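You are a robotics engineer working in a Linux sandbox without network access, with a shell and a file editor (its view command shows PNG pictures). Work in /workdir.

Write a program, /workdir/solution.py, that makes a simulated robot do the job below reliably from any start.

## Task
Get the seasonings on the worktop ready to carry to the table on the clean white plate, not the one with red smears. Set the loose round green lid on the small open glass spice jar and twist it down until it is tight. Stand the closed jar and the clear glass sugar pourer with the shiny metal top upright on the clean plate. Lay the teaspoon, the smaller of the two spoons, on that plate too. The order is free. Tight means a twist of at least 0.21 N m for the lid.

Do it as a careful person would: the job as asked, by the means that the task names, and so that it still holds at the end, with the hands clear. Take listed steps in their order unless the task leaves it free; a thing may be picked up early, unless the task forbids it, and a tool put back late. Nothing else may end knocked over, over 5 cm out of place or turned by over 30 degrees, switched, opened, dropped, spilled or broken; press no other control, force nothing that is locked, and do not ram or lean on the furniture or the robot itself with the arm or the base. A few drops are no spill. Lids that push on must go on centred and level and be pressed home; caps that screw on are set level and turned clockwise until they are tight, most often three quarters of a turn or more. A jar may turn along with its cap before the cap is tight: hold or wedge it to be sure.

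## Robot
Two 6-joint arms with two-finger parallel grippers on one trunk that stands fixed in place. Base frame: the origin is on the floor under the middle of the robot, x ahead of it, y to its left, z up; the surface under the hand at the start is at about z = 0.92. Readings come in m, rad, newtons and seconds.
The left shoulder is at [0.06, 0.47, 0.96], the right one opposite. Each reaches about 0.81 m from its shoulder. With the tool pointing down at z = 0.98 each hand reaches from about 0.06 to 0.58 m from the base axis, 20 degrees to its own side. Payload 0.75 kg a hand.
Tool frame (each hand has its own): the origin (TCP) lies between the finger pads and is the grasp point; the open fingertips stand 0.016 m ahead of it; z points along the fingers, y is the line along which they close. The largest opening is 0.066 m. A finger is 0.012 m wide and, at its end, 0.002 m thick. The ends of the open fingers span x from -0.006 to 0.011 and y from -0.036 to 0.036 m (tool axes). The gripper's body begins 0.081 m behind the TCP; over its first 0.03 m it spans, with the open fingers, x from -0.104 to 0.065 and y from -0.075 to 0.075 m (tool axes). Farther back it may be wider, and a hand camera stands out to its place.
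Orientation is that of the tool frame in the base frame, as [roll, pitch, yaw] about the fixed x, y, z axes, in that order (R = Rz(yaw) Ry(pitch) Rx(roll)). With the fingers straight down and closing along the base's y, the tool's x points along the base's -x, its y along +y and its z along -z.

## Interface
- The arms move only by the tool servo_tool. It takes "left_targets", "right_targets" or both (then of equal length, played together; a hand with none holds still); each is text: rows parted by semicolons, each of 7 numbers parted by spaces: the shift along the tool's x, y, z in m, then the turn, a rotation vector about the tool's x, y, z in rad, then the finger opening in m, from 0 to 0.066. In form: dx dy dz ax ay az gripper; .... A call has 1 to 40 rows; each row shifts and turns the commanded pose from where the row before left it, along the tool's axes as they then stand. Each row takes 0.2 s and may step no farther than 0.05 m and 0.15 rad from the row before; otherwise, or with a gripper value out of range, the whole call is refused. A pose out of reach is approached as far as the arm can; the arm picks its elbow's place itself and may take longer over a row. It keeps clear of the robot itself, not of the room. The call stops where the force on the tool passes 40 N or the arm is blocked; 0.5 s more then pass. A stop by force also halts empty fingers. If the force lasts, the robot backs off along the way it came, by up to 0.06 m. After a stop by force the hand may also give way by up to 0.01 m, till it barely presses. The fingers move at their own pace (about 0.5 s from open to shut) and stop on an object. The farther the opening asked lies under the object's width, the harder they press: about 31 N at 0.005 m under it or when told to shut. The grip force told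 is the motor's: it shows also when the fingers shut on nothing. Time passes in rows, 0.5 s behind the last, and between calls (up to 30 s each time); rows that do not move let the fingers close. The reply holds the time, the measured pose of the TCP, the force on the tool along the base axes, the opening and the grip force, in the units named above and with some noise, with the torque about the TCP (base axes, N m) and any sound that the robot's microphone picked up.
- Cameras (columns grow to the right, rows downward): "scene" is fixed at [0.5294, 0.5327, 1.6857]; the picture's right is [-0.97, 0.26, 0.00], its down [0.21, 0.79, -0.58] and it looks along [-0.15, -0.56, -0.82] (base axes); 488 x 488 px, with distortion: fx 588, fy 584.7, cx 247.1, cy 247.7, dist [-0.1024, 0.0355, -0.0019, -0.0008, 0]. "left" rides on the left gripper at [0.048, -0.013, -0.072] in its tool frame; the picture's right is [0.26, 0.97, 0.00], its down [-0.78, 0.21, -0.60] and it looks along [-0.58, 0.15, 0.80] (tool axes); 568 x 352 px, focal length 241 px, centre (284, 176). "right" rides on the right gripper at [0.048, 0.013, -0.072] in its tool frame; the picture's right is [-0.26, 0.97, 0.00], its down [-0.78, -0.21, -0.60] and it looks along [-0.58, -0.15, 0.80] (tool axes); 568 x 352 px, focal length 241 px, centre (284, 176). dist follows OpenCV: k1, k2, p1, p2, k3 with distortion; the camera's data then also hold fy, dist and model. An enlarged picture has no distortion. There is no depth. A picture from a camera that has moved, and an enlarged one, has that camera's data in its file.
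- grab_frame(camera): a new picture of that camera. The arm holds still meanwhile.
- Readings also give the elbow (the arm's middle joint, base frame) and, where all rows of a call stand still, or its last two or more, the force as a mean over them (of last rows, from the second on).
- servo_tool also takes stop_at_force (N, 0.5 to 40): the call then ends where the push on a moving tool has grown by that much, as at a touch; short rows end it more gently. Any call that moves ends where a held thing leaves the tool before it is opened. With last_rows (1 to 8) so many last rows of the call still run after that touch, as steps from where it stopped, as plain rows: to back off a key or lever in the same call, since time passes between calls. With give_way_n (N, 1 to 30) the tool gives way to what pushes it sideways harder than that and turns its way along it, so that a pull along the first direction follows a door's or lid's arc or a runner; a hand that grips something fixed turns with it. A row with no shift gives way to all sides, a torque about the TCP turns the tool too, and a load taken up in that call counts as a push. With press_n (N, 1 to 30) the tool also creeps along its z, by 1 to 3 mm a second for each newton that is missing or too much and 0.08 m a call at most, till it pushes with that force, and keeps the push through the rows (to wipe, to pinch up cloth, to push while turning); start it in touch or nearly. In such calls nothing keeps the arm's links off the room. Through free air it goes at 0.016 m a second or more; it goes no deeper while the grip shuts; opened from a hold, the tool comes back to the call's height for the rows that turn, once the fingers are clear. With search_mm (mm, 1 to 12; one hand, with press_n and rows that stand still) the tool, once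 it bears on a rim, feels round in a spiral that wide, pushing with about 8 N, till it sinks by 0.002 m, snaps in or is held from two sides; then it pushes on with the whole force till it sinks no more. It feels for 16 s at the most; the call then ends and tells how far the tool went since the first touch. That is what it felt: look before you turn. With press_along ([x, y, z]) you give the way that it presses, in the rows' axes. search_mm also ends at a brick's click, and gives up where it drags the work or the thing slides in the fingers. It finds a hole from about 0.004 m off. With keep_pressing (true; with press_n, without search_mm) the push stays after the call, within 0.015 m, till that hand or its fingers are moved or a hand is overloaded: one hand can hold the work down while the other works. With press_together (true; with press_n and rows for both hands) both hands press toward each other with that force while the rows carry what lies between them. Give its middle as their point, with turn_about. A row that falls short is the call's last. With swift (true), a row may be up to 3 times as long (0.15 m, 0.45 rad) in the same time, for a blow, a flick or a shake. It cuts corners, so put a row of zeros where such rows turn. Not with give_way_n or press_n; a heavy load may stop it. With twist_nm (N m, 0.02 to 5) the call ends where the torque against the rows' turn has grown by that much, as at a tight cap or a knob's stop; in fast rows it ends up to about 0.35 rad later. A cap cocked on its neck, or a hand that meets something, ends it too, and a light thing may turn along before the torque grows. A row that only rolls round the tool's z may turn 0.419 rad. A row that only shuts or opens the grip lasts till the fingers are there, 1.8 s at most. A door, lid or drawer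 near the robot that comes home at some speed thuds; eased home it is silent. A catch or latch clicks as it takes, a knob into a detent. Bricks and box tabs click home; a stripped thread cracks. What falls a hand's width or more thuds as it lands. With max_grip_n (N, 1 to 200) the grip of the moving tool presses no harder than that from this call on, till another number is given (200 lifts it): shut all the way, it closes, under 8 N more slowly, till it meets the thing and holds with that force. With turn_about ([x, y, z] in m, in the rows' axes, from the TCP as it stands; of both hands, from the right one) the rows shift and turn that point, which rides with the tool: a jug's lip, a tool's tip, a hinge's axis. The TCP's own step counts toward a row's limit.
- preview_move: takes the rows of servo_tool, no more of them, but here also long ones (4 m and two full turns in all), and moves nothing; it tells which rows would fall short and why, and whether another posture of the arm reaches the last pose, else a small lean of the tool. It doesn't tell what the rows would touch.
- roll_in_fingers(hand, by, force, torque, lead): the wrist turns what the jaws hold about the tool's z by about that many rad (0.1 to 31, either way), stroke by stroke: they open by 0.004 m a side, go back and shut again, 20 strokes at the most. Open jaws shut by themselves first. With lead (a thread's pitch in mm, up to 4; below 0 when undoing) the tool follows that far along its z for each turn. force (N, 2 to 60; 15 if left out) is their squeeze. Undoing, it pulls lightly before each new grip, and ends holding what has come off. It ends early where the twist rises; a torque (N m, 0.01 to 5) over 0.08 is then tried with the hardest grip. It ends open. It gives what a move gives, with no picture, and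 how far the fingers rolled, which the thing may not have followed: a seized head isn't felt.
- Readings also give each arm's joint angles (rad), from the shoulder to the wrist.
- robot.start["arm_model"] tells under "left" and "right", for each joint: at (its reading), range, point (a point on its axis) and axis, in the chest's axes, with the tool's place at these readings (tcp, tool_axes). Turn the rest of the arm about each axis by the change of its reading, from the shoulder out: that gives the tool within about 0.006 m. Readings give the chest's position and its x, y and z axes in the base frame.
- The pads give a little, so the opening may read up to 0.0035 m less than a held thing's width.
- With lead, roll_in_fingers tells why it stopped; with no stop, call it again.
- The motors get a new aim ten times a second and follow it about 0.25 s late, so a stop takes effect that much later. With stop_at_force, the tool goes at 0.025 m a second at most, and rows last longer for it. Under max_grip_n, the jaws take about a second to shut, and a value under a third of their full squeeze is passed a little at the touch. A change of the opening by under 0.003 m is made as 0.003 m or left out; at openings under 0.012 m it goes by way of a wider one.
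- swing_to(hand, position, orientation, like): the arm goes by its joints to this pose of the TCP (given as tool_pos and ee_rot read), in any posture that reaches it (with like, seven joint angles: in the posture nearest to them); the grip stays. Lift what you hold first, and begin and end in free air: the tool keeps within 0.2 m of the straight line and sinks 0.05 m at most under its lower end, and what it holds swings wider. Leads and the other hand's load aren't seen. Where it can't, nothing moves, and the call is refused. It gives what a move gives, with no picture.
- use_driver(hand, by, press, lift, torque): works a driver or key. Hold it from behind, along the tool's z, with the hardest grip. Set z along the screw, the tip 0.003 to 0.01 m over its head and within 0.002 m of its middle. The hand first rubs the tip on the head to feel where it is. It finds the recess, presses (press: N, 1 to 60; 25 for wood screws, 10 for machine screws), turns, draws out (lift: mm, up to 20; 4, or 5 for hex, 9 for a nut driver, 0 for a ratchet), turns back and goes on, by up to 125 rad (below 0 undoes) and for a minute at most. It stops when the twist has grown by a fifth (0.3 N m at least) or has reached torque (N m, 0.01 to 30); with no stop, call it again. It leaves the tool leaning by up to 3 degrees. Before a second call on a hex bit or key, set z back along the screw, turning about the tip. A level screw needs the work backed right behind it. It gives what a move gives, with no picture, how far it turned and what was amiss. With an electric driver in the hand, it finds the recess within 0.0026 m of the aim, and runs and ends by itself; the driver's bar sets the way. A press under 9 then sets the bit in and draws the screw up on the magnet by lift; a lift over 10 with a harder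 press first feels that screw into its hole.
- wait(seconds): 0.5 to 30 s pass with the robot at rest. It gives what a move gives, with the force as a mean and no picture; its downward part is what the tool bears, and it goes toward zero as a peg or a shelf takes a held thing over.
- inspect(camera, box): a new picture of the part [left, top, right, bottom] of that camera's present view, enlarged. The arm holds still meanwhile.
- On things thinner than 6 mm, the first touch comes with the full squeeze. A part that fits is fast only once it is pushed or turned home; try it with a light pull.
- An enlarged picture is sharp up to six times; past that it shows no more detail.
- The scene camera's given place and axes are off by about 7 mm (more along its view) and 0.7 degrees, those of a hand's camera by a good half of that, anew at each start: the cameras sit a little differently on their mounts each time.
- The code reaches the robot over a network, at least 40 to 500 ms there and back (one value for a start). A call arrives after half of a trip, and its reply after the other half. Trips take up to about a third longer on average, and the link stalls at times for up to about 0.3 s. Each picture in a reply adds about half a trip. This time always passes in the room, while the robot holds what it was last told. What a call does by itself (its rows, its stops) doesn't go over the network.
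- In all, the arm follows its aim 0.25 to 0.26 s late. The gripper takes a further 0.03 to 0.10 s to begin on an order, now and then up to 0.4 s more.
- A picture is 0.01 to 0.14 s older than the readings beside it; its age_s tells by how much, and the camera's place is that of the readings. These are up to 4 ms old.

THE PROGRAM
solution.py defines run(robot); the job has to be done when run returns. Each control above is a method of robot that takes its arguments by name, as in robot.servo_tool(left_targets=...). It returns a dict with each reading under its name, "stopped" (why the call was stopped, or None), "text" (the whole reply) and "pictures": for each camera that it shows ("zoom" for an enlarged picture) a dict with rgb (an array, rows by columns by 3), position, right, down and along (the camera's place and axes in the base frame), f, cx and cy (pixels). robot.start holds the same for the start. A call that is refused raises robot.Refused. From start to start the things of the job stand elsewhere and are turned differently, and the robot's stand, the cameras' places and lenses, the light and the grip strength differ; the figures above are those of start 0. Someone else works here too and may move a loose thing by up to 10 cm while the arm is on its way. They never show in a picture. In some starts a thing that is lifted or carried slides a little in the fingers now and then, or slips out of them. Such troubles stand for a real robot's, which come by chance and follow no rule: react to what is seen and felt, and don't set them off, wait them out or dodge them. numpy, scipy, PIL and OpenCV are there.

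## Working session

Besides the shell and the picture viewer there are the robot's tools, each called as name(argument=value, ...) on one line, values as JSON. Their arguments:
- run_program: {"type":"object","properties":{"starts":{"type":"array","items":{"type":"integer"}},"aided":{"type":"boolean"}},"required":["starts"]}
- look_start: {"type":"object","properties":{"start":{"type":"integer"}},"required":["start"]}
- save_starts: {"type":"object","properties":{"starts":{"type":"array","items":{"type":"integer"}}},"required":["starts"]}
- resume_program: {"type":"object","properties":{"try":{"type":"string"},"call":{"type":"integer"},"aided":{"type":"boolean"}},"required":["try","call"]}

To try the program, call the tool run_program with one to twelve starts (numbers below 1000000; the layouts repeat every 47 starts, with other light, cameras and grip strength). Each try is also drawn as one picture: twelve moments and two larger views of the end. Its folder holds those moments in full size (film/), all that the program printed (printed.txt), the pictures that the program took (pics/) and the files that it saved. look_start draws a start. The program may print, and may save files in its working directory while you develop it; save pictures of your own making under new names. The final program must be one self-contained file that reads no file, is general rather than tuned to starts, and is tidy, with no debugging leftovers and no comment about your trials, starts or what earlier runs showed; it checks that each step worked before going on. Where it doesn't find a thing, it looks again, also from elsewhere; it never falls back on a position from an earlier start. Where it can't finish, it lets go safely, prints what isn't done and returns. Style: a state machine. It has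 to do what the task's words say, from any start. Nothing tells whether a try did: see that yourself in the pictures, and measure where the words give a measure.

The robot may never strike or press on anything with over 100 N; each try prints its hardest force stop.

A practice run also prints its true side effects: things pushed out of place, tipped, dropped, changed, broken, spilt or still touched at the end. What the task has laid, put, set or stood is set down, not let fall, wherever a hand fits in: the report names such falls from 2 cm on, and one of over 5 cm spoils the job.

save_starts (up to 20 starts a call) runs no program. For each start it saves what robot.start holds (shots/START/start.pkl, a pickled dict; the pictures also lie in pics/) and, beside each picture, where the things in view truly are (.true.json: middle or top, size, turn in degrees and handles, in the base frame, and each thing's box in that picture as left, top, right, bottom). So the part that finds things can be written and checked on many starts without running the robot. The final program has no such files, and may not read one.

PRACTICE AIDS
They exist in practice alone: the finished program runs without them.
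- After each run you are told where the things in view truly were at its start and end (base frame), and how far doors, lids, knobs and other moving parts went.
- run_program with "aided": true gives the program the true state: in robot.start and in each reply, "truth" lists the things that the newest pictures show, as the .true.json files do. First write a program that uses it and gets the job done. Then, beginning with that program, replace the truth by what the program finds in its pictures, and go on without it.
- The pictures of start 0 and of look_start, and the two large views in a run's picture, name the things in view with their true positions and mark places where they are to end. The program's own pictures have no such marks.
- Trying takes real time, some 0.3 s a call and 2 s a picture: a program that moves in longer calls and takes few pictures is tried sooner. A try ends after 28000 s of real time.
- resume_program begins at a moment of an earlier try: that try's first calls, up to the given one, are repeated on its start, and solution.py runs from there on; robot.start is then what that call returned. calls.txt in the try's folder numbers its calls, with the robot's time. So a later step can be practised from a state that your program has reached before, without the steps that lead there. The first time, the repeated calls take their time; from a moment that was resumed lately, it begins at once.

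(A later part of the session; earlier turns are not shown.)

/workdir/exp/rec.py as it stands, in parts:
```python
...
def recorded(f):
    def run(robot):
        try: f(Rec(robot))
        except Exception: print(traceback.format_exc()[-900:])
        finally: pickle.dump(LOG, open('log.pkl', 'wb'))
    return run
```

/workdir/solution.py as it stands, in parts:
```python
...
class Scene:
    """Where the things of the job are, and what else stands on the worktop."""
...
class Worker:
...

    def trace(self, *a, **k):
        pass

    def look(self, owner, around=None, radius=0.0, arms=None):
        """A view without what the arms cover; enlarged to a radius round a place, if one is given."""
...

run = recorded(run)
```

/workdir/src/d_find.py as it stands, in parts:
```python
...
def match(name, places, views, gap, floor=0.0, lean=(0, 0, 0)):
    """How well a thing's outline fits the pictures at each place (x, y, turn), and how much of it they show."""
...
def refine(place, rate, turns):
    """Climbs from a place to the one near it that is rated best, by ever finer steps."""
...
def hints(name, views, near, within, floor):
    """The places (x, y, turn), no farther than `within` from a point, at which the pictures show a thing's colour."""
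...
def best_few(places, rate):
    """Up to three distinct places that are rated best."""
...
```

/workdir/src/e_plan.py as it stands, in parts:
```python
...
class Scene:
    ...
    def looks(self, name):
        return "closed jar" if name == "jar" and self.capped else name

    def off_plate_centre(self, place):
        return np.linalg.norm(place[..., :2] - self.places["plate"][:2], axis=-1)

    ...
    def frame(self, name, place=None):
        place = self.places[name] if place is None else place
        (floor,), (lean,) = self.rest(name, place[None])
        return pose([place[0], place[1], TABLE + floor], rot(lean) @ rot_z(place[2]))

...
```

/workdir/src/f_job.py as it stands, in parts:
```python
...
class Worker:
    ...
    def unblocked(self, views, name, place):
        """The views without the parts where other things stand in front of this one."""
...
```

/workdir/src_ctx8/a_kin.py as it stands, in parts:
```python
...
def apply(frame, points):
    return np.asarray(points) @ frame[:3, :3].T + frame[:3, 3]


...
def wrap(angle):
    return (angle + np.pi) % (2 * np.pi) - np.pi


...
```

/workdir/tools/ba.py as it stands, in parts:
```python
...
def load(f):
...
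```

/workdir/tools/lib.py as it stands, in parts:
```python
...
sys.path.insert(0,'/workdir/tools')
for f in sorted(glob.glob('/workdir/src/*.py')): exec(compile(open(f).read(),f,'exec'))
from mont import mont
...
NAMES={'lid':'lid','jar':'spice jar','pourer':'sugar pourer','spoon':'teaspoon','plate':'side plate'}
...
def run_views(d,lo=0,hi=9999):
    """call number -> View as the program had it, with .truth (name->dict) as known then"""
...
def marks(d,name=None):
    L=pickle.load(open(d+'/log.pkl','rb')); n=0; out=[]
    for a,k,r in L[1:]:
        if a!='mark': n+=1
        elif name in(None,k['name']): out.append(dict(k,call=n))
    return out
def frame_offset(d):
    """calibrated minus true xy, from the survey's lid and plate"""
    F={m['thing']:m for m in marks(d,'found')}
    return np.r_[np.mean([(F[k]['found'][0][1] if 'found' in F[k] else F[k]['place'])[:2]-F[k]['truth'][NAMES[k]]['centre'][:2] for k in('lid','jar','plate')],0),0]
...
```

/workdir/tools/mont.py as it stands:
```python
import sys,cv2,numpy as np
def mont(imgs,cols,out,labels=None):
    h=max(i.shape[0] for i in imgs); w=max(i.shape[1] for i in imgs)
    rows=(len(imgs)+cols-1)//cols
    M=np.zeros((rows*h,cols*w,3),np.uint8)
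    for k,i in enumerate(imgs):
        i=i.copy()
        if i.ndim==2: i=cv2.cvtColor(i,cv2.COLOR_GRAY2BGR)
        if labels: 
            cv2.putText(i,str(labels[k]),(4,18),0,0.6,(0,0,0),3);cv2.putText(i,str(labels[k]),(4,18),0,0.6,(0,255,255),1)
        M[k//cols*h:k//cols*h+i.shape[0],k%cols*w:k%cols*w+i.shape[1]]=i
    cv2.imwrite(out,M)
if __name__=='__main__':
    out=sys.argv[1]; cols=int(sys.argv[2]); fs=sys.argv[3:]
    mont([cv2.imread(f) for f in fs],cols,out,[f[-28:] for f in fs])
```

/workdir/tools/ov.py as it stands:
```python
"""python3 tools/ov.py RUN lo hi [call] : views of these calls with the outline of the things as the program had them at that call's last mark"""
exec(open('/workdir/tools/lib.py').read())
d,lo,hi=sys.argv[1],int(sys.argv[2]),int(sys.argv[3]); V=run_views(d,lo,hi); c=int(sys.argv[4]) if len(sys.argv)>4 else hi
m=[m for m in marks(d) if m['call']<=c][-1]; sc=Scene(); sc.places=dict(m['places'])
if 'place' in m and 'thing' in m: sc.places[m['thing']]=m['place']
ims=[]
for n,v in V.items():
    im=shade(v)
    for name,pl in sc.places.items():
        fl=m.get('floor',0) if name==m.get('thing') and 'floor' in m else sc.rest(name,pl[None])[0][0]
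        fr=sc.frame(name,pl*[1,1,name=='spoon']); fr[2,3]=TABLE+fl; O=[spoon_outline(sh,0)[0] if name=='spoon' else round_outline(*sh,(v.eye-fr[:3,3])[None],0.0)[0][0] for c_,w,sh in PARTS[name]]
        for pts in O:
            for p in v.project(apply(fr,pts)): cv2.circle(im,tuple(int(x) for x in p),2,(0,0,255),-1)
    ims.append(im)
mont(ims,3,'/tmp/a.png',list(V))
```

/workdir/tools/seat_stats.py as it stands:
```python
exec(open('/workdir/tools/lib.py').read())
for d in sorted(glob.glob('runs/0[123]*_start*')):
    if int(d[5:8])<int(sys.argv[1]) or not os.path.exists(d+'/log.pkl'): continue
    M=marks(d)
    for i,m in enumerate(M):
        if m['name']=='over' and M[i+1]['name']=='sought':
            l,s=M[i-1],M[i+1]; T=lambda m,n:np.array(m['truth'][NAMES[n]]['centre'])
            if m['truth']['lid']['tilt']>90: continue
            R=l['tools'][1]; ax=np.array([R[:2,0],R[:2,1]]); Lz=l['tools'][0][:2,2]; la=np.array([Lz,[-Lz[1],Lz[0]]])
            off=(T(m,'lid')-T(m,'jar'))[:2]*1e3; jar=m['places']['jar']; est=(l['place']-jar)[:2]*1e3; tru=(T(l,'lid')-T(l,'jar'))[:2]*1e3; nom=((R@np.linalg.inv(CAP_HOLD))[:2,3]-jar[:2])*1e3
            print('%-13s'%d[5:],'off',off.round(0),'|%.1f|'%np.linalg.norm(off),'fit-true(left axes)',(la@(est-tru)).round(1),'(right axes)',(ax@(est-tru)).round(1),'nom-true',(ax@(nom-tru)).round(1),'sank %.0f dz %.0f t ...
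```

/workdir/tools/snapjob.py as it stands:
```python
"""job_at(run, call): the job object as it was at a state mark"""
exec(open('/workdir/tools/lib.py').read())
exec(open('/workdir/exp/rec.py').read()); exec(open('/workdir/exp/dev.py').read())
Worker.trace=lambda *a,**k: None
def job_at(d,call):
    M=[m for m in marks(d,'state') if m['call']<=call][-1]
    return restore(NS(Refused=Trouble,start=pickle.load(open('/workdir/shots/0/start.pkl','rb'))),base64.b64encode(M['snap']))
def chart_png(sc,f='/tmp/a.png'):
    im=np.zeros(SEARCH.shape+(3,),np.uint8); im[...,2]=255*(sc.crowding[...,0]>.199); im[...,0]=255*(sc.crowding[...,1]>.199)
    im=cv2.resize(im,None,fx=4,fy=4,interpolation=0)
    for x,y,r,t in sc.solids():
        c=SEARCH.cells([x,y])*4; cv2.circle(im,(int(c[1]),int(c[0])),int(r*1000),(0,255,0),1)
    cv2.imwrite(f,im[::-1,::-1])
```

```bash
cd /workdir; python3 tools/sum.py runs/032*; python3 tools/seat_stats.py 32
```

```text
032_start100 spo:r2 spo:l1 jar:r1 f105 sank13 refused@156 f86 T1.7:11 f86 T3.5:11 f86 T4.8:45 jar:l2 pou:l3 | tilts [3, 0, 0, 0] lid-jar 45
032_start101 spo:l9 rolled jar:r2 f111 sank12 refused@132 f87 T1.7:12 f86 T3.5:12 f86 T4.8:45 jar:l4 down+5@232 pou:r3 | tilts [13, 0, 0, 0] lid-jar 45
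032_start102 spo:l14 rolled again spo@70 0.31/1 jar:r2 f111 sank1 f87 T1.7:8 f86 T3.5:9 f87 T4.6:45 jar:l2 MOVED spo@243(-2,-10) again spo@247 0.35/2 jar:l3 pou:l2 again spo@319 0.42/8 | tilts [24, 0, 0, 0] lid-jar 45
032_start103 spo:l1 jar:r1 down+4@92 f107 sank9 RECOVER@132 down+4@135 f111 sank1 f87 T1.7:12 f86 T3.4:13 f86 T5.0:41 f86 T5.5:59 jar:l2 pou:l2 again pou@352 0.43/6 | tilts [19, 0, 0, 0] lid-jar 45
032_start104 spo:l1 RECOVER@59 spo:l1 jar:r1 f105 sank7 RECOVER@162 f106 sank0 f86 T1.7:13 f85 T3.5:10 f87 T4.7:44 jar:l2 pou:r3 RECOVER@347 | tilts [19, 0, 0, 0] lid-jar 45
032_start105 spo:l2 jar:r1 f111 sank10 f89 T1.7:8 f88 T3.5:9 f87 T4.7:45 jar:l3 pou:l4 RECOVER@247 pou:l4 | tilts [30, 0, 0, 0] lid-jar 45
032_start100  off [0. 1.] |1.0| fit-true(left axes) [ 1.8 -1.7] (right axes) [ 0.2 -2.5] nom-true [ 2.2 -1.9] sank 13 dz -21 tilt 1 z98
032_start101  off [0. 1.] |1.0| fit-true(left axes) [0.6 0.7] (right axes) [-1.  0.] nom-true [-1.   0.4] sank 12 dz -16 tilt 2 z98
032_start102  off [-1.  0.] |1.0| fit-true(left axes) [-0.2  1.7] (right axes) [-1.2  1.3] nom-true [-1.4  1.2] sank 1 dz -18 tilt 1 z98
032_start103  off [1. 0.] |1.0| fit-true(left axes) [-0.6  0.2] (right axes) [0.3 0.6] nom-true [-0.7  0.7] sank 9 dz -14 tilt 14 z101
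032_start103  off [1. 1.] |1.4| fit-true(left axes) [-0.2  0.1] (right axes) [-0.   0.2] nom-true [-1.   0.3] sank 1 dz -17 tilt 0 z98
032_start104  off [-2.  1.] |2.2| fit-true(left axes) [2.4 2. ] (right axes) [-3.1 -0.5] nom-true [-0.4 -0.3] sank 7 dz -14 tilt 21 z104
032_start104  off [0. 1.] |1.0| fit-true(left axes) [-0.5  2. ] (right axes) [-1.2  1.7] nom-true [-0.8  2.2] sank 0 dz -19 tilt 1 z98
032_start105  off [ 0. -2.] |2.0| fit-true(left axes) [-1.6  0.1] (right axes) [0.9 1.3] nom-true [0.3 1.5] sank 10 dz -15 tilt 6 z99
```

```bash
cd /workdir; python3 tools/tr.py runs/032_start103 195 290 | cut -c1-260; python3 tools/tr.py runs/032_start104 335 380 | cut -c1-200; python3 - <<'EOF'
exec(open('/workdir/tools/lib.py').read())
for m in marks('runs/032_start103'):
    if m['name'] in('stroke','lid','sought') and m['call']>190: print(m['call'],m['name'],m['truth']['lid'],m['truth']['spice jar']['yaw'])
EOF
python3 tools/ov.py runs/032_start102 68 70
```

```text
197 384s lid lid score=0.68 shift=[-0.1 -0.6  0. ] floor=0.087 err=[0.6 1.1] z98 tilt 0
210 402s stroke lid torques=[5, 0, 12, 10, 8, 5, 7, 8, 8, 6] turned=1.676
212 404s state twist_lid
215 410s lid lid score=0.687 shift=[-0.4 -1.4  0. ] floor=0.086 err=[0.4 1.4] z97 tilt 1
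228 427s stroke lid torques=[9, 13, 7, 9, 9, 5, 5, 7, 8, 6] turned=3.351
230 430s state twist_lid
233 436s lid lid score=0.678 shift=[-0.  -1.5  0. ] floor=0.086 err=[-0.3  1.2] z96 tilt 2
253 461s stroke lid torques=[10, 9, 7, 9, 7, 9, 6, 22, 28, 30, 37, 41, 38] turned=5.027
255 464s state twist_lid
258 469s lid lid score=0.658 shift=[-1.2 -1.3  0. ] floor=0.086 err=[0.5 1.4] z95 tilt 1
271 485s stroke lid torques=[44, 48, 43, 59, 20, 28, 33, 43, 55, 56] turned=5.527
277 500s state look_again
282 509s again jar score=0.716 shift=[-5.   6.6  0. ] err=[0.7 3.3] z50 tilt 0
282 509s state stand_jar
282 509s plan jar cost=2.451 left goal=[363. 282. -32.] p0.75
341 576s at grasp pourer miss=[-0.1 -0.3  1.1  0.1 -0.1 -0. ] err=[3.8 1.7]
342 578s shut pourer width=26.0 miss=[-0.4 -0.   0.6 -0.3 -0.1  0.1]
343 586s carried pourer width=26.0 miss=[-0.8 -1.   0.4  0.   0.1 -0. ]
347 servo_tool >> stopped in row 6 (right hand): the held thing left the tool; the commanded pose is now the measured one
347 590s trouble 
347 590s state recover
352 602s state look_again
355 602s again plate score=0.704 shift=[-0.7  0.5  0. ] err=[ 2.9 -0.1] z10 tilt 0
358 602s again jar score=0.67 shift=[ 0.1 -0.5  0. ] err=[2.7 0.5] z56 tilt 0
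361 602s again pourer score=0.559 shift=[ 1.2 -1.3  0. ] err=[ 1.1 -0.3] z74 tilt 0
364 602s again spoon score=0.728 shift=[0.  0.1 6. ] err=[ 4.3 -1. ] z18 tilt 19
364 602s state check
367 602s again plate score=0.704 shift=[ 0.  -0.2  0. ] err=[ 2.9 -0.3] z10 tilt 0
370 602s again jar score=0.666 shift=[ 0. -0.  0.] err=[2.7 0.5] z56 tilt 0
373 602s again pourer score=0.556 shift=[-0.3  0.1  0. ] err=[ 0.8 -0.2] z74 tilt 0
376 602s again spoon score=0.745 shift=[ 0.  -0.1 -2. ] err=[ 4.3 -1.1] z18 tilt 19
192 sought {'name': 'lid', 'centre': [0.359, -0.1, 1.018], 'size': [0.039, 0.039, 0.018], 'yaw': -140.0, 'tilt': 0, 'foot_top_z': [1.008, 1.027]} 66.0
197 lid {'name': 'lid', 'centre': [0.36, -0.099, 1.018], 'size': [0.039, 0.039, 0.018], 'yaw': -140.0, 'tilt': 0, 'foot_top_z': [1.008, 1.027]} 67.0
210 stroke {'name': 'lid', 'centre': [0.357, -0.101, 1.018], 'size': [0.039, 0.039, 0.018], 'yaw': 124.0, 'tilt': 1, 'foot_top_z': [1.008, 1.027]} 66.0
215 lid {'name': 'lid', 'centre': [0.36, -0.1, 1.017], 'size': [0.039, 0.039, 0.018], 'yaw': 125.0, 'tilt': 1, 'foot_top_z': [1.008, 1.026]} 67.0
228 stroke {'name': 'lid', 'centre': [0.358, -0.101, 1.016], 'size': [0.039, 0.039, 0.018], 'yaw': 29.0, 'tilt': 1, 'foot_top_z': [1.007, 1.026]} 66.0
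233 lid {'name': 'lid', 'centre': [0.361, -0.1, 1.016], 'size': [0.039, 0.039, 0.018], 'yaw': 28.0, 'tilt': 2, 'foot_top_z': [1.006, 1.026]} 67.0
253 stroke {'name': 'lid', 'centre': [0.357, -0.101, 1.016], 'size': [0.039, 0.039, 0.018], 'yaw': -65.0, 'tilt': 2, 'foot_top_z': [1.006, 1.026]} 67.0
258 lid {'name': 'lid', 'centre': [0.359, -0.1, 1.015], 'size': [0.039, 0.039, 0.018], 'yaw': -65.0, 'tilt': 1, 'foot_top_z': [1.005, 1.024]} 67.0
271 stroke {'name': 'lid', 'centre': [0.354, -0.097, 1.015], 'size': [0.039, 0.039, 0.018], 'yaw': -90.0, 'tilt': 2, 'foot_top_z': [1.005, 1.025]} 51.0
```

View /tmp/a.png

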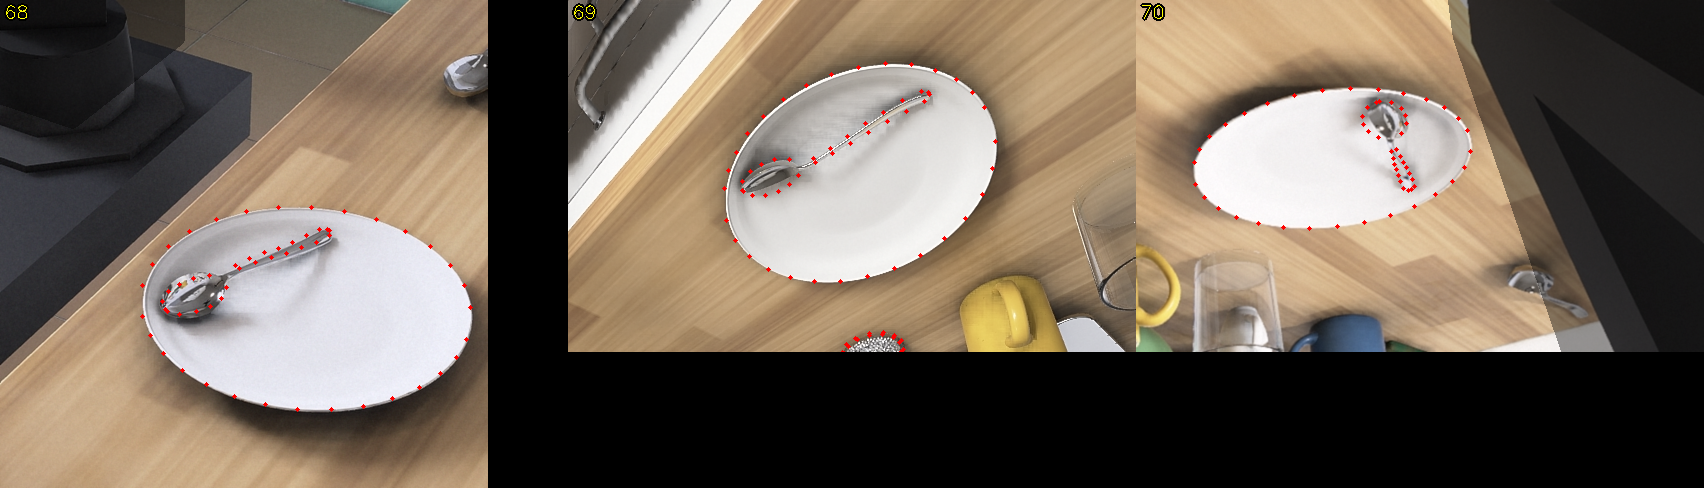

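```bash
cd /workdir; cat > tools/build.py <<'EOF'
import sys,glob,re
s=''.join(open(f).read() for f in sorted(glob.glob('/workdir/src/*.py')))
if len(sys.argv)>1:
    s+=open('/workdir/exp/rec.py').read()+''.join(open(f'/workdir/exp/{a}.py').read() for a in sys.argv[1:])+'\nrun = recorded(run)\n'
else:
    s=re.sub(r'(?m)^ *self\.trace\(.*\n','',s).replace('    def trace(self, *a, **k):\n        pass\n\n','').rstrip()+'\n'
    assert 'trace' not in s and 'truth' not in s
compile(s,'solution.py','exec'); open('/workdir/solution.py','w').write(s); print(len(s.split('\n')),'lines')
EOF
python3 tools/build.py; cp solution.py final_candidate1.py; awk 'length>125' solution.py | wc -l; python3 - <<'EOF'
import ast,re
s=open('/workdir/solution.py').read(); t=ast.parse(s)
names=[n.name for n in ast.walk(t) if isinstance(n,(ast.FunctionDef,ast.ClassDef))]+[x.id for n in t.body if isinstance(n,ast.Assign) for y in n.targets for x in ast.walk(y) if isinstance(x,ast.Name)]
print('unused',[n for n in names if len(re.findall(r'\b'+n+r'\b',s))<2])
for f in ast.walk(t):
    if isinstance(f,ast.FunctionDef):
        st={n.id for n in ast.walk(f) if isinstance(n,ast.Name) and isinstance(n.ctx,ast.Store)}|{a.arg for a in f.args.args}; ld={n.id for n in ast.walk(f) if isinstance(n,ast.Name) and isinstance(n.ctx,ast.Load)}
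        if st-ld-{'_','self'}: print(f.name,st-ld)
EOF
python3 tools/build.py dev
```

```text
1665 lines
5
unused []
tool_at {'errors', 'joints'}
1753 lines
```

run_program(starts=[108,109,110,112,113,114], aided=true)

```text
start 108: the program ran to its end; ended at 424 s after 285 calls; force stops 0; side effects: none; picture: runs/033_start108/film.png
truly, at the start (base frame, m): teaspoon middle [0.38, -0.04, 0.927], turned -85.0 degrees; side plate middle [0.41, 0.15, 0.93], turned -90.0 degrees; spice jar middle [0.471, -0.073, 0.97], turned -8.0 degrees; sugar pourer middle [0.588, 0.019, 0.987], turned -167.0 degrees; lid middle [0.43, -0.25, 0.929], turned -90.0 degrees; coffee tin lid middle [0.605, -0.145, 0.988], turned -90.0 degrees; dishwasher tablet middle [0.547, -0.242, 0.931], turned -86.0 degrees; dishwasher tablet middle [0.546, -0.283, 0.931], turned -96.0 degrees; ground coffee tin middle [0.605, -0.145, 0.955], turned -90.0 degrees; tumbler middle [0.555, 0.295, 0.966], turned -90.0 degrees; tablet dish middle [0.565, -0.28, 0.934], turned -90.0 degrees; mug middle [0.598, 0.175, 0.967], turned 155.0 degrees; dishwasher tablet middle [0.585, -0.26, 0.931], turned -82.0 degrees; dishwasher tablet middle [0.582, -0.312, 0.931], turned -102.0 degrees
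truly, at the end (base frame, m): teaspoon middle [0.366, 0.151, 0.937], turned 90.0 degrees; side plate middle [0.41, 0.15, 0.93], turned -90.0 degrees; spice jar middle [0.421, 0.186, 0.976], turned 16.0 degrees; sugar pourer middle [0.418, 0.119, 0.994], turned -170.0 degrees; lid middle [0.421, 0.186, 1.021], turned -14.0 degrees; spoon middle [0.35, 0.55, 0.929], turned -90.0 degrees
truly, parts that move: kitchen scale tare button slides from 0 (shut) to 2 (open) mm: -0 at the start, -0 to -0 on the way, -0 at the end; kettle lid turns from 0 (shut) to 82 (open) degrees: -0 at the start, -0 to -0 on the way, -0 at the end; kettle switch turns from 0 (shut) to 14 (open) degrees: 0 at the start, 0 to 0 on the way, 0 at the end; top drawer slides from 0 (shut) to 585 (open) mm: 0 at the start, 0 to 0 on the way, 0 at the end; left hot plate heat dial turns from 210 (shut) to 0 (open) degrees: 210 at the start, 210 to 210 on the way, 210 at the end

start 109: the program ran to its end; ended at 460 s after 275 calls; force stops 0; side effects: none; picture: runs/033_start109/film.png
truly, at the start (base frame, m): teaspoon middle [0.302, -0.032, 0.927], turned -147.0 degrees; side plate middle [0.354, 0.19, 0.93], turned -84.0 degrees; spice jar middle [0.492, -0.049, 0.97], turned 8.0 degrees; sugar pourer middle [0.593, 0.014, 0.987], turned 84.0 degrees; lid middle [0.43, -0.25, 0.929], turned -90.0 degrees; tumbler middle [0.555, 0.295, 0.966], turned -90.0 degrees; mug middle [0.598, 0.175, 0.967], turned 155.0 degrees; coffee tin lid middle [0.605, -0.145, 0.988], turned -90.0 degrees; dishwasher tablet middle [0.547, -0.242, 0.931], turned -86.0 degrees; dishwasher tablet middle [0.546, -0.283, 0.931], turned -96.0 degrees; ground coffee tin middle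 [0.605, -0.145, 0.955], turned -90.0 degrees; spoon middle [0.35, 0.55, 0.929], turned -90.0 degrees; tablet dish middle [0.565, -0.28, 0.934], turned -90.0 degrees; dishwasher tablet middle [0.585, -0.26, 0.931], turned -82.0 degrees; espresso cup middle [0.605, 0.39, 0.948], turned -140.0 degrees; dishwasher tablet middle [0.582, -0.312, 0.931], turned -102.0 degrees
truly, at the end (base frame, m): teaspoon middle [0.315, 0.181, 0.936], turned 100.0 degrees; side plate middle [0.354, 0.19, 0.93], turned -84.0 degrees; spice jar middle [0.364, 0.153, 0.976], turned 27.0 degrees; sugar pourer middle [0.364, 0.214, 0.994], turned 80.0 degrees; lid middle [0.364, 0.153, 1.021], turned -38.0 degrees; spoon middle [0.35, 0.55, 0.929], turned -90.0 degrees
truly, parts that move: kitchen scale tare button slides from 0 (shut) to 2 (open) mm: -0 at the start, -0 to -0 on the way, -0 at the end; kettle lid turns from 0 (shut) to 82 (open) degrees: -0 at the start, -0 to -0 on the way, -0 at the end; kettle switch turns from 0 (shut) to 14 (open) degrees: 0 at the start, 0 to 0 on the way, 0 at the end; top drawer slides from 0 (shut) to 585 (open) mm: 0 at the start, 0 to 0 on the way, 0 at the end; left hot plate heat dial turns from 210 (shut) to 0 (open) degrees: 210 at the start, 210 to 210 on the way, 210 at the end

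start 110: the program ran to its end; ended at 464 s after 335 calls; force stops 0; side effects: none; picture: runs/033_start110/film.png
truly, at the start (base frame, m): teaspoon middle [0.333, -0.095, 0.927], turned -150.0 degrees; side plate middle [0.356, 0.262, 0.93], turned -162.0 degrees; spice jar middle [0.508, -0.14, 0.97], turned 65.0 degrees; sugar pourer middle [0.529, -0.042, 0.987], turned -168.0 degrees; lid middle [0.43, -0.25, 0.929], turned -90.0 degrees; coffee tin lid middle [0.605, -0.145, 0.988], turned -90.0 degrees; dishwasher tablet middle [0.547, -0.242, 0.931], turned -86.0 degrees; tumbler middle [0.555, 0.295, 0.966], turned -90.0 degrees; dishwasher tablet middle [0.546, -0.283, 0.931], turned -96.0 degrees; ground coffee tin middle [0.605, -0.145, 0.955], turned -90.0 degrees; mug middle [0.598, 0.175, 0.967], turned 155.0 degrees; tablet dish middle [0.565, -0.28, 0.934], turned -90.0 degrees; dishwasher tablet middle [0.585, -0.26, 0.931], turned -82.0 degrees; dishwasher tablet middle [0.582, -0.312, 0.931], turned -102.0 degrees; spoon middle [0.35, 0.55, 0.929], turned -90.0 degrees
truly, at the end (base frame, m): teaspoon middle [0.311, 0.248, 0.938], turned 101.0 degrees; side plate middle [0.356, 0.262, 0.93], turned -162.0 degrees; spice jar middle [0.354, 0.299, 0.976], turned 165.0 degrees; sugar pourer middle [0.359, 0.227, 0.994], turned -159.0 degrees; lid middle [0.354, 0.299, 1.021], turned 17.0 degrees; spoon middle [0.35, 0.55, 0.929], turned -90.0 degrees
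truly, parts that move: kitchen scale tare button slides from 0 (shut) to 2 (open) mm: -0 at the start, -0 to -0 on the way, -0 at the end; kettle lid turns from 0 (shut) to 82 (open) degrees: -0 at the start, -0 to -0 on the way, -0 at the end; kettle switch turns from 0 (shut) to 14 (open) degrees: 0 at the start, 0 to 0 on the way, 0 at the end; top drawer slides from 0 (shut) to 585 (open) mm: 0 at the start, 0 to 0 on the way, 0 at the end; left hot plate heat dial turns from 210 (shut) to 0 (open) degrees: 210 at the start, 210 to 210 on the way, 210 at the end
In stand_pourer: the pourer isn't in the fingers as it should be.

start 112: the program ran to its end; ended at 524 s after 321 calls; force stops 0; side effects: none; picture: runs/033_start112/film.png
truly, at the start (base frame, m): teaspoon middle [0.287, -0.083, 0.927], turned -65.0 degrees; side plate middle [0.33, 0.249, 0.93], turned 4.0 degrees; spice jar middle [0.486, -0.148, 0.97], turned -96.0 degrees; sugar pourer middle [0.507, -0.063, 0.987], turned 102.0 degrees; lid middle [0.43, -0.25, 0.929], turned -90.0 degrees; dishwasher tablet middle [0.547, -0.242, 0.931], turned -86.0 degrees; coffee tin lid middle [0.605, -0.145, 0.988], turned -90.0 degrees; mug middle [0.598, 0.175, 0.967], turned 155.0 degrees; dishwasher tablet middle [0.546, -0.283, 0.931], turned -96.0 degrees; tumbler middle [0.555, 0.295, 0.966], turned -90.0 degrees; ground coffee tin middle [0.605, -0.145, 0.955], turned -90.0 degrees; tablet dish middle [0.565, -0.28, 0.934], turned -90.0 degrees; dishwasher tablet middle [0.585, -0.26, 0.931], turned -82.0 degrees; dishwasher tablet middle [0.582, -0.312, 0.931], turned -102.0 degrees
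truly, at the end (base frame, m): teaspoon middle [0.291, 0.261, 0.937], turned 68.0 degrees; side plate middle [0.33, 0.249, 0.93], turned 4.0 degrees; spice jar middle [0.36, 0.274, 0.976], turned -61.0 degrees; sugar pourer middle [0.322, 0.222, 0.994], turned 108.0 degrees; lid middle [0.36, 0.274, 1.021], turned -130.0 degrees; spoon middle [0.35, 0.55, 0.929], turned -90.0 degrees
truly, parts that move: kitchen scale tare button slides from 0 (shut) to 2 (open) mm: -0 at the start, -0 to -0 on the way, -0 at the end; kettle lid turns from 0 (shut) to 82 (open) degrees: -0 at the start, -0 to -0 on the way, -0 at the end; kettle switch turns from 0 (shut) to 14 (open) degrees: 0 at the start, 0 to 0 on the way, 0 at the end; top drawer slides from 0 (shut) to 585 (open) mm: 0 at the start, 0 to 0 on the way, 0 at the end; left hot plate heat dial turns from 210 (shut) to 0 (open) degrees: 210 at the start, 210 to 210 on the way, 210 at the end; store cupboard drawer slides from 0 (shut) to 585 (open) mm: 0 at the start, 0 to 0 on the way, 0 at the end
In stand_pourer: the left arm was stopped: stopped in row 24 (left hand): the held thing left the tool; the commanded pose is now the measured one.

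start 113: the program ran to its end; ended at 510 s after 333 calls; force stops 0; side effects: none; picture: runs/033_start113/film.png
truly, at the start (base frame, m): teaspoon middle [0.302, -0.119, 0.927], turned 42.0 degrees; side plate middle [0.36, 0.193, 0.93], turned 18.0 degrees; spice jar middle [0.433, -0.08, 0.97], turned 19.0 degrees; sugar pourer middle [0.404, 0.009, 0.987], turned 14.0 degrees; lid middle [0.43, -0.25, 0.929], turned -90.0 degrees; dishwasher tablet middle [0.547, -0.242, 0.931], turned -86.0 degrees; coffee tin lid middle [0.605, -0.145, 0.988], turned -90.0 degrees; dishwasher tablet middle [0.546, -0.283, 0.931], turned -96.0 degrees; tumbler middle [0.555, 0.295, 0.966], turned -90.0 degrees; mug middle [0.598, 0.175, 0.967], turned 155.0 degrees; ground coffee tin middle [0.605, -0.145, 0.955], turned -90.0 degrees; tablet dish middle [0.565, -0.28, 0.934], turned -90.0 degrees; dishwasher tablet middle [0.585, -0.26, 0.931], turned -82.0 degrees; dishwasher tablet middle [0.582, -0.312, 0.931], turned -102.0 degrees
truly, at the end (base frame, m): teaspoon middle [0.322, 0.185, 0.936], turned 102.0 degrees; side plate middle [0.36, 0.193, 0.93], turned 18.0 degrees; spice jar middle [0.368, 0.231, 0.976], turned 45.0 degrees; sugar pourer middle [0.377, 0.167, 0.994], turned 29.0 degrees; lid middle [0.368, 0.231, 1.021], turned -17.0 degrees; spoon middle [0.35, 0.55, 0.929], turned -90.0 degrees
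truly, parts that move: kitchen scale tare button slides from 0 (shut) to 2 (open) mm: -0 at the start, -0 to -0 on the way, -0 at the end; kettle lid turns from 0 (shut) to 82 (open) degrees: -0 at the start, -0 to -0 on the way, -0 at the end; kettle switch turns from 0 (shut) to 14 (open) degrees: 0 at the start, 0 to 0 on the way, 0 at the end; top drawer slides from 0 (shut) to 585 (open) mm: 0 at the start, 0 to 0 on the way, 0 at the end; left hot plate heat dial turns from 210 (shut) to 0 (open) degrees: 210 at the start, 210 to 210 on the way, 210 at the end; second drawer slides from 0 (shut) to 585 (open) mm: 0 at the start, 0 to 0 on the way, 0 at the end
In lay_spoon: the right arm was stopped: stopped in row 16 (right hand): the held thing left the tool; the commanded pose is now the measured one.
In stand_pourer: the left arm was stopped: stopped in row 13 (left hand): the held thing left the tool; the commanded pose is now the measured one.

start 114: the program ran to its end; ended at 403 s after 266 calls; force stops 0; side effects: none; picture: runs/033_start114/film.png
truly, at the start (base frame, m): teaspoon middle [0.334, -0.193, 0.927], turned 21.0 degrees; side plate middle [0.352, 0.113, 0.93], turned 163.0 degrees; spice jar middle [0.487, -0.188, 0.97], turned 132.0 degrees; sugar pourer middle [0.505, -0.08, 0.987], turned 1.0 degrees; lid middle [0.43, -0.35, 0.929], turned -90.0 degrees; coffee tin lid middle [0.605, -0.245, 0.988], turned -90.0 degrees; tumbler middle [0.555, 0.195, 0.966], turned -90.0 degrees; dishwasher tablet middle [0.547, -0.342, 0.931], turned -86.0 degrees; mug middle [0.598, 0.075, 0.967], turned 155.0 degrees; ground coffee tin middle [0.605, -0.245, 0.955], turned -90.0 degrees; dishwasher tablet middle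 [0.546, -0.383, 0.931], turned -96.0 degrees; tablet dish middle [0.565, -0.38, 0.934], turned -90.0 degrees; dishwasher tablet middle [0.585, -0.36, 0.931], turned -82.0 degrees; spoon middle [0.35, 0.45, 0.929], turned -90.0 degrees; dishwasher tablet middle [0.582, -0.412, 0.931], turned -102.0 degrees; espresso cup middle [0.605, 0.29, 0.948], turned -140.0 degrees
truly, at the end (base frame, m): teaspoon middle [0.307, 0.104, 0.937], turned 101.0 degrees; side plate middle [0.352, 0.113, 0.93], turned 163.0 degrees; spice jar middle [0.352, 0.15, 0.976], turned 162.0 degrees; sugar pourer middle [0.369, 0.087, 0.994], turned 21.0 degrees; lid middle [0.352, 0.15, 1.021], turned -9.0 degrees; spoon middle [0.35, 0.45, 0.929], turned -90.0 degrees
truly, parts that move: kettle switch turns from 0 (shut) to 14 (open) degrees: 0 at the start, 0 to 0 on the way, 0 at the end; kitchen scale tare button slides from 0 (shut) to 2 (open) mm: -0 at the start, -0 to -0 on the way, -0 at the end; kettle lid turns from 0 (shut) to 82 (open) degrees: -0 at the start, -0 to -0 on the way, -0 at the end; top drawer slides from 0 (shut) to 585 (open) mm: 0 at the start, 0 to 0 on the way, 0 at the end; left hot plate heat dial turns from 210 (shut) to 0 (open) degrees: 210 at the start, 210 to 210 on the way, 210 at the end
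```

```bash
cd /workdir; python3 tools/sum.py runs/033*; cat > tools/drops.py <<'EOF'
"""all natural losses of a held thing: hold, time since the grasp, height, outcome"""
exec(open('/workdir/tools/lib.py').read())
n=collections.Counter()
for d in sorted(glob.glob('runs/0[1-9]*_start*')):
    if int(d[5:8])<int(sys.argv[1]) or not os.path.exists(d+'/log.pkl'): continue
    L=[(a,k,r) for a,k,r in pickle.load(open(d+'/log.pkl','rb'))[1:] if a!='mark']; M=marks(d); sh=pl=None
    for i,m in enumerate(M):
        if m['name']=='plan' and m['arm']: pl=m
        if m['name']=='shut': sh=m; n[m['thing']]+=1
        if m['name']=='trouble' and sh and ('left the tool' in m['text'][-200:] or "isn't in the fingers" in m['text'][-100:] or 'slid' in m['text'][-80:]):
            k=0 if sh['thing']!='lid' and pl['arm']=='left' else 1; T=m['tools'][k]; T0=sh['tools'][k]; r=[x[2] for x in L[:m['call']] if 'clock' in x[2]][-1]; r0=L[sh['call']-1][2]
            later=[x for x in M[i:] if x['name']=='again' and x['thing']==sh['thing']]; t=later[0]['truth'][NAMES[sh['thing']]] if later else dict(tilt=-1,centre=[0,0,0])
            print('%-13s'%d[5:],m['call'],sh['thing'],'pitch %.2f w0 %.1f w %.1f'%(np.arccos(-T0[2,2]),sh['width']*1e3,r[['left','right'][k]+'_gripper_width']*1e3),'dt %.1f'%(r['clock']-r0['clock']),'moved %.0f up %.0f'%(1e3*np.linalg.norm((T-T0)[:2,3]),1e3*(T-T0)[2,3]),'rplate %.0f'%(1e3*np.linalg.norm(T[:2,3]-m['places']['plate'][:2])),'-> tilt',t['tilt'],'grip N',r0[['left','right'][k]+'_gripper_force'])
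print(n)
EOF
python3 tools/drops.py 16
```

```text
033_start108 spo:l2 jar:r1 f111 sank12 f87 T1.7:13 f86 T3.5:10 f86 T4.7:42 jar:l2 pou:l3 | tilts [8, 0, 0, 0] lid-jar 45
033_start109 spo:l2 jar:r1 f108 sank12 refused@126 f87 T1.7:10 f86 T3.5:7 f86 T5.0:47 jar:r4 pou:l5 | tilts [29, 0, 0, 0] lid-jar 45
033_start110 spo:r2 spo:l1 jar:r2 f110 sank12 refused@158 f86 T1.7:10 f86 T3.5:13 f86 T4.7:46 jar:l3 pou:l3 again pou@295 0.52/131 pou:l7 RECOVER@307 again jar@316 0.34/2 | tilts [5, 0, 0, 0] lid-jar 45
033_start112 spo:l1 MOVED spo@54(35,-45) spo:l3 jar:r1 f106 sank1 f86 T1.7:13 f86 T3.5:13 f87 T4.8:51 jar:l3 pou:l4 RECOVER@271 pou:l3 | tilts [30, 0, 0, 0] lid-jar 45
033_start113 spo:r4 RECOVER@59 spo:l3 jar:r2 f109 sank11 refused@164 f86 T1.6:9 f86 T3.3:9 f85 T4.7:48 jar:l4 pou:l3 RECOVER@283 pou:l2 | tilts [25, 0, 0, 0] lid-jar 45
033_start114 spo:r2 jar:r1 f109 sank12 f87 T1.7:13 f86 T3.4:13 f86 T4.7:50 jar:l2 pou:r2 | tilts [5, 0, 0, 0] lid-jar 45
020_start6    82 spoon pitch 0.25 w0 0.0 w 0.0 dt 0.0 moved 0 up 0 rplate 208 -> tilt 0 grip N 18.5
021_start16   79 spoon pitch 0.25 w0 0.0 w 0.0 dt 0.0 moved 0 up 0 rplate 264 -> tilt 18 grip N 16.1
021_start18   250 pourer pitch 1.09 w0 26.0 w 0.0 dt 2.4 moved 3 up 26 rplate 355 -> tilt 0 grip N 28.4
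022_start24   257 pourer pitch 1.10 w0 24.8 w 0.0 dt 4.1 moved 67 up 31 rplate 243 -> tilt 0 grip N 23.9
022_start29   59 spoon pitch 0.49 w0 0.0 w 0.0 dt 0.0 moved 0 up 0 rplate 222 -> tilt 18 grip N 25.8
024_start3    96 spoon pitch 0.70 w0 5.3 w 0.0 dt 5.1 moved 136 up 37 rplate 155 -> tilt 18 grip N 26.0
024_start34   59 spoon pitch 0.25 w0 0.0 w 0.0 dt 0.0 moved 0 up 0 rplate 283 -> tilt 5 grip N 15.8
025_start34   23 pourer pitch 1.40 w0 25.2 w 0.0 dt 3.8 moved 80 up 24 rplate 192 -> tilt 0 grip N 20.2
026_start37   16 jar pitch 0.91 w0 41.1 w 37.2 dt 7.7 moved 276 up 35 rplate 137 -> tilt 0 grip N 33.1
027_start7    228 jar pitch 0.90 w0 41.9 w 38.0 dt 5.1 moved 145 up 27 rplate 138 -> tilt 0 grip N 30.3
028_start0    95 spoon pitch 0.25 w0 0.0 w 0.0 dt 0.0 moved 0 up 0 rplate 134 -> tilt 9 grip N 23.5
028_start22   426 pourer pitch 0.80 w0 0.0 w 0.0 dt 0.0 moved 0 up 0 rplate 65 -> tilt 15 grip N 22.3
028_start22   452 pourer pitch 0.81 w0 0.0 w 0.0 dt 0.0 moved 0 up 0 rplate 66 -> tilt 15 grip N 22.5
028_start22   479 pourer pitch 0.81 w0 0.0 w 0.0 dt 0.0 moved 0 up 0 rplate 66 -> tilt 15 grip N 20.5
028_start22   508 pourer pitch 0.81 w0 0.0 w 0.0 dt 0.0 moved 0 up 0 rplate 64 -> tilt 15 grip N 22.5
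028_start22   535 pourer pitch 0.80 w0 0.0 w 0.0 dt 0.0 moved 0 up 0 rplate 74 -> tilt -1 grip N 22.4
031_start13   58 spoon pitch 0.00 w0 0.0 w 0.0 dt 0.0 moved 0 up 0 rplate 321 -> tilt 18 grip N 16.9
031_start2    96 spoon pitch 0.14 w0 0.0 w 0.0 dt 0.0 moved 0 up 0 rplate 98 -> tilt 7 grip N 20.3
031_start21   58 spoon pitch 0.50 w0 5.1 w 0.0 dt 2.4 moved 10 up 36 rplate 226 -> tilt 0 grip N 33.0
031_start21   281 pourer pitch 1.10 w0 26.0 w 0.0 dt 3.7 moved 60 up 24 rplate 274 -> tilt 0 grip N 33.0
032_start104  59 spoon pitch 0.25 w0 5.0 w 0.0 dt 2.9 moved 5 up 35 rplate 233 -> tilt 18 grip N 32.9
032_start104  347 pourer pitch 1.25 w0 26.0 w 0.0 dt 11.8 moved 313 up 21 rplate 30 -> tilt 0 grip N 33.0
032_start105  247 pourer pitch 0.95 w0 26.0 w 0.0 dt 4.0 moved 102 up 48 rplate 118 -> tilt 0 grip N 23.2
033_start110  307 pourer pitch 0.55 w0 0.0 w 0.0 dt 0.0 moved 0 up 0 rplate 49 -> tilt 0 grip N 18.0
033_start112  271 pourer pitch 1.11 w0 25.8 w 0.0 dt 5.9 moved 210 up 31 rplate 149 -> tilt 0 grip N 33.3
033_start113  59 spoon pitch 0.51 w0 5.3 w 0.0 dt 4.2 moved 88 up 29 rplate 233 -> tilt 13 grip N 21.8
033_start113  283 pourer pitch 0.81 w0 26.0 w 0.0 dt 3.7 moved 98 up 46 rplate 95 -> tilt 0 grip N 22.1
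Counter({'jar': 245, 'lid': 109, 'spoon': 100, 'pourer': 78})
```

```bash
cd /workdir; python3 tools/tr.py runs/033_start110 275 335 | cut -c1-200; python3 tools/ov.py runs/033_start110 293 295
```

```text
280 414s at grasp pourer miss=[ 0.7  1.  -0.7 -0.4 -0.4  0.4] err=[-6.5 -0.3]
281 416s shut pourer width=25.5 miss=[ 0.2  0.7 -0.3 -0.4 -0.4  0.3]
282 424s carried pourer width=25.5 miss=[ 0.5  1.9  2.2 -0.6 -0.1 -0.1]
288 429s down pourer width=25.5 miss=[-0.3  0.1  0.4 -1.1  0.3  0.2]
290 432s placed pourer goal=[357. 233. -39.] z74 tilt 0
290 432s state look_again
295 438s again pourer score=0.521 shift=[-20.1 123.9 675.2] err=[-22.6 129.5] z74 tilt 0
295 438s state stand_pourer
295 438s plan pourer cost=5.0 None goal=None None
295 438s plan pourer cost=5.0 None goal=None None
295 438s plan pourer cost=6.831 left goal=[364. 236. -38.] p0.80
     rv: jar 0.31/3.4, jar 0.31/3.4
306 453s at grasp pourer miss=[-0.5  0.2 -1.3  0.4 -0.4 -0.4] err=[-22.6 129.5]
307 454s shut pourer width=0.0 miss=[-0.9 -0.4 -1.4  0.3 -0.4 -0.4]
307 454s trouble 
307 454s state recover
310 461s state look_again
313 461s again plate score=0.555 shift=[ 0.5 -0.2  0. ] err=[-7.   0.3] z10 tilt 0
316 461s again jar score=0.345 shift=[ 0.6 -2.6  0. ] err=[-6.7 -1.9] z56 tilt 0
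319 461s again pourer score=0.515 shift=[  18.8 -128.6    0. ] err=[-3.8  0.9] z74 tilt 0
322 461s again spoon score=0.448 shift=[ 0.2  0.2 -6. ] err=[-7.   1.3] z18 tilt 5
322 461s state check
325 461s again plate score=0.594 shift=[ 0.  -0.2  0. ] err=[-7.   0.1] z10 tilt 0
328 461s again jar score=0.632 shift=[0.  2.3 0. ] err=[-6.7  0.4] z56 tilt 0
331 461s again pourer score=0.43 shift=[-0.3  0.1  0. ] err=[-4.1  1. ] z74 tilt 0
334 461s again spoon score=0.463 shift=[ 0.1 -0.1  0. ] err=[-6.9  1.2] z18 tilt 5
```

View /tmp/a.png

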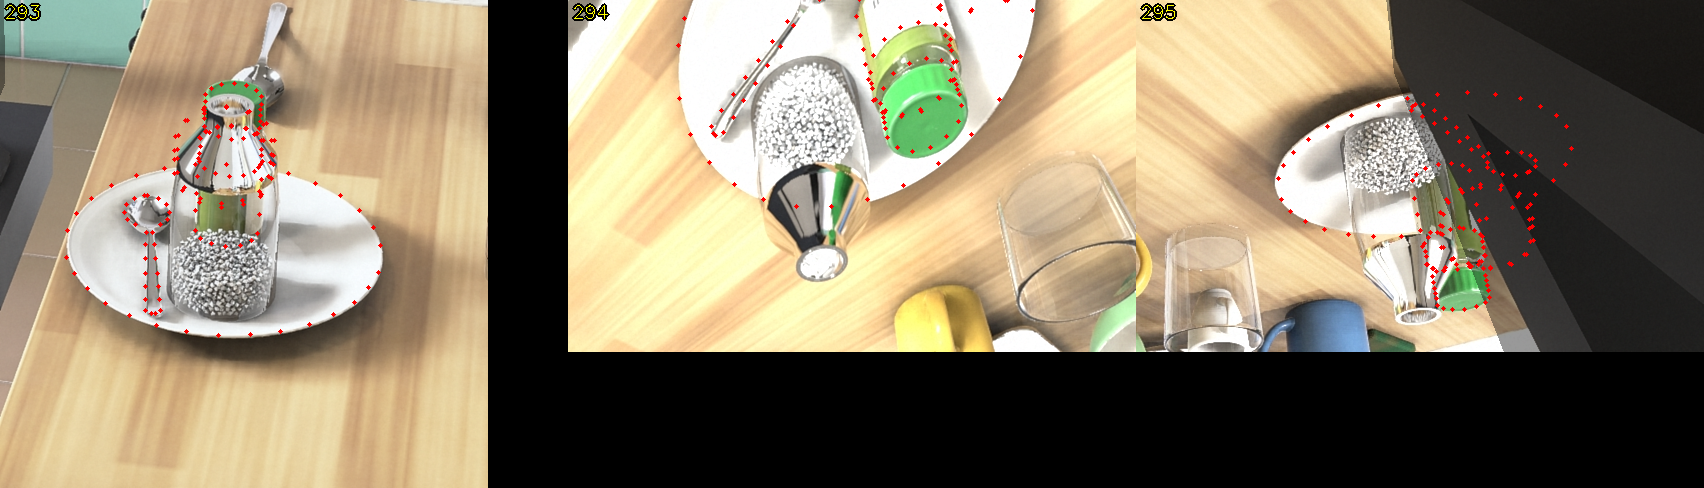

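```bash
cd /workdir; cat > tools/cands.py <<'EOF'
"""all candidates (score, seen, per-view, error) of the 'again' searches -> /tmp/cands.pkl"""
import warnings; warnings.simplefilter('ignore')
exec(open('/workdir/tools/snapjob.py').read())
out=[]
for d in sys.argv[2:]:
    if not os.path.exists(d+'/log.pkl') or not marks(d,'found'): continue
    off=frame_offset(d); M=marks(d); last=set()
    for i,m in enumerate(M):
        if m['name']!='again' or (M[i-1]['name']=='again' and M[i-1]['thing']==m['thing']): continue
        name=m['thing']; t=m['truth'][NAMES[name]]
        if t['tilt']>50 or t['centre'][0]>.8: continue
        key=(name,tuple(t['centre']),len([k for k in('jar','pourer') if np.linalg.norm((m['places'][k]-m['places']['plate'])[:2])<.1]))
        if key in last: continue
        last.add(key); j=job_at(d,m['call']); V=list(run_views(d,m['call']-2,m['call']).values()); sc=j.scene; sc.places=dict(m['places']); j.held=None; row=[]
        near=m['places'][name]; kind=sc.looks(name)
        P=[near]+best_few(hints(kind,V,near,.13,0.0),lambda p:match(kind,p,V,.006)[0])
        if name!='plate' and sc.off_plate_centre(near)<.21: P+=best_few(hints(kind,V,sc.places['plate'],.13,.008),lambda p:sc.match(name,p,V,.006)[0])
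        for p in P:
            C=j.unblocked(V,name,p); p=refine(p,lambda q,g:sc.match(name,q,C,g)[0],(-1,0,1) if name=='spoon' else (0,))
            (s,),(n,)=sc.match(name,p[None],C,.004); pv=[[x[0] for x in sc.match(name,p[None],[c],.004)] for c in C]
            e=np.linalg.norm((apply(sc.frame(name,p),[0,0,{'spoon':.007,'pourer':.0675,'jar':.05}.get(name,0)])-off-t['centre'])[:2])*1e3
            if name=='spoon' and abs(wrap(p[2]-np.radians(t['yaw'])))>.4: e+=50
            row.append((s*(p[0]>sc.edge),n,e,pv))
        out.append((d[5:],m['call'],name,row))
pickle.dump(out,open(sys.argv[1],'wb'))
EOF
(python3 tools/cands.py /tmp/c1.pkl runs/033* runs/032* runs/031* &  python3 tools/cands.py /tmp/c2.pkl runs/028* runs/027* runs/024* runs/022*; wait); cat > /tmp/t.py <<'EOF'
import pickle,numpy as np,collections
np.set_printoptions(precision=2,suppress=True)
D=pickle.load(open('/tmp/c1.pkl','rb'))+pickle.load(open('/tmp/c2.pkl','rb')); print(len(D))
for c in(0,.5,1,2):
    f=lambda s,n:s*(n+.1)/(n+.1+c); R=[]; T=collections.defaultdict(list); Fa=collections.defaultdict(list)
    for d,call,name,row in D:
        tr=[f(s,n) for s,n,e,pv in row if e<12]; fa=[f(s,n) for s,n,e,pv in row if e>20]
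        if tr: T[name].append(max(tr))
        if fa: Fa[name].append(max(fa))
        if tr and fa: R.append((round(float(max(tr)-max(fa)),2),d,call,name))
    print('c',c,sorted(R)[:4]); print('   ',{k:(np.percentile(T[k],[0,5,50]),np.percentile(Fa[k] or [0],[95,100])) for k in T})
S=collections.defaultdict(list)
for d,call,name,row in D:
    tr=[(s,n) for s,n,e,pv in row if e<12]
    if tr: S[name].append(max(tr)[1])
    else: print('none',d,call,name)
print({k:np.percentile(v,[0,5,50]) for k,v in S.items()})
EOF
python3 /tmp/t.py
```

```text
462
c 0 [(-0.06, '033_start110', 295, 'pourer'), (-0.04, '028_start22', 88, 'spoon'), (-0.02, '032_start102', 70, 'spoon'), (0.03, '031_start0', 383, 'pourer')]
    {'spoon': (array([0.32, 0.5 , 0.67]), array([0.48, 0.53])), 'jar': (array([0.34, 0.57, 0.65]), array([0.21, 0.27])), 'pourer': (array([0.39, 0.47, 0.67]), array([0.36, 0.52])), 'plate': (array([0.39, 0.5 , 0.7 ]), array([0.21, 0.22])), 'lid': (array([0.83, 0.84, 0.95]), array([0.21, 0.22]))}
c 0.5 [(-0.02, '032_start102', 70, 'spoon'), (0.01, '028_start22', 88, 'spoon'), (0.04, '031_start0', 383, 'pourer'), (0.05, '031_start0', 312, 'pourer')]
    {'spoon': (array([0.29, 0.43, 0.61]), array([0.42, 0.49])), 'jar': (array([0.31, 0.51, 0.6 ]), array([0.19, 0.22])), 'pourer': (array([0.35, 0.43, 0.6 ]), array([0.3 , 0.33])), 'plate': (array([0.33, 0.45, 0.62]), array([0.19, 0.2 ])), 'lid': (array([0.75, 0.75, 0.85]), array([0.18, 0.2 ]))}
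c 1 [(-0.02, '032_start102', 70, 'spoon'), (0.03, '028_start22', 88, 'spoon'), (0.04, '031_start0', 383, 'pourer'), (0.05, '031_start0', 312, 'pourer')]
    {'spoon': (array([0.27, 0.38, 0.55]), array([0.38, 0.46])), 'jar': (array([0.28, 0.46, 0.55]), array([0.17, 0.19])), 'pourer': (array([0.32, 0.39, 0.55]), array([0.25, 0.29])), 'plate': (array([0.28, 0.41, 0.56]), array([0.17, 0.18])), 'lid': (array([0.66, 0.69, 0.78]), array([0.17, 0.18]))}
c 2 [(-0.01, '032_start102', 70, 'spoon'), (0.04, '031_start0', 383, 'pourer'), (0.05, '028_start22', 88, 'spoon'), (0.05, '031_start0', 312, 'pourer')]
    {'spoon': (array([0.24, 0.31, 0.48]), array([0.32, 0.4 ])), 'jar': (array([0.24, 0.38, 0.46]), array([0.15, 0.16])), 'pourer': (array([0.27, 0.33, 0.47]), array([0.21, 0.24])), 'plate': (array([0.22, 0.32, 0.46]), array([0.15, 0.16])), 'lid': (array([0.53, 0.58, 0.65]), array([0.14, 0.15]))}
none 024_start37 264 plate
none 024_start37 380 spoon
{'spoon': array([2.42, 3.17, 4.95]), 'jar': array([2.09, 2.9 , 5.08]), 'pourer': array([1.82, 3.04, 5.17]), 'plate': array([1.68, 2.96, 4.08]), 'lid': array([3.02, 3.25, 4.8 ])}
```

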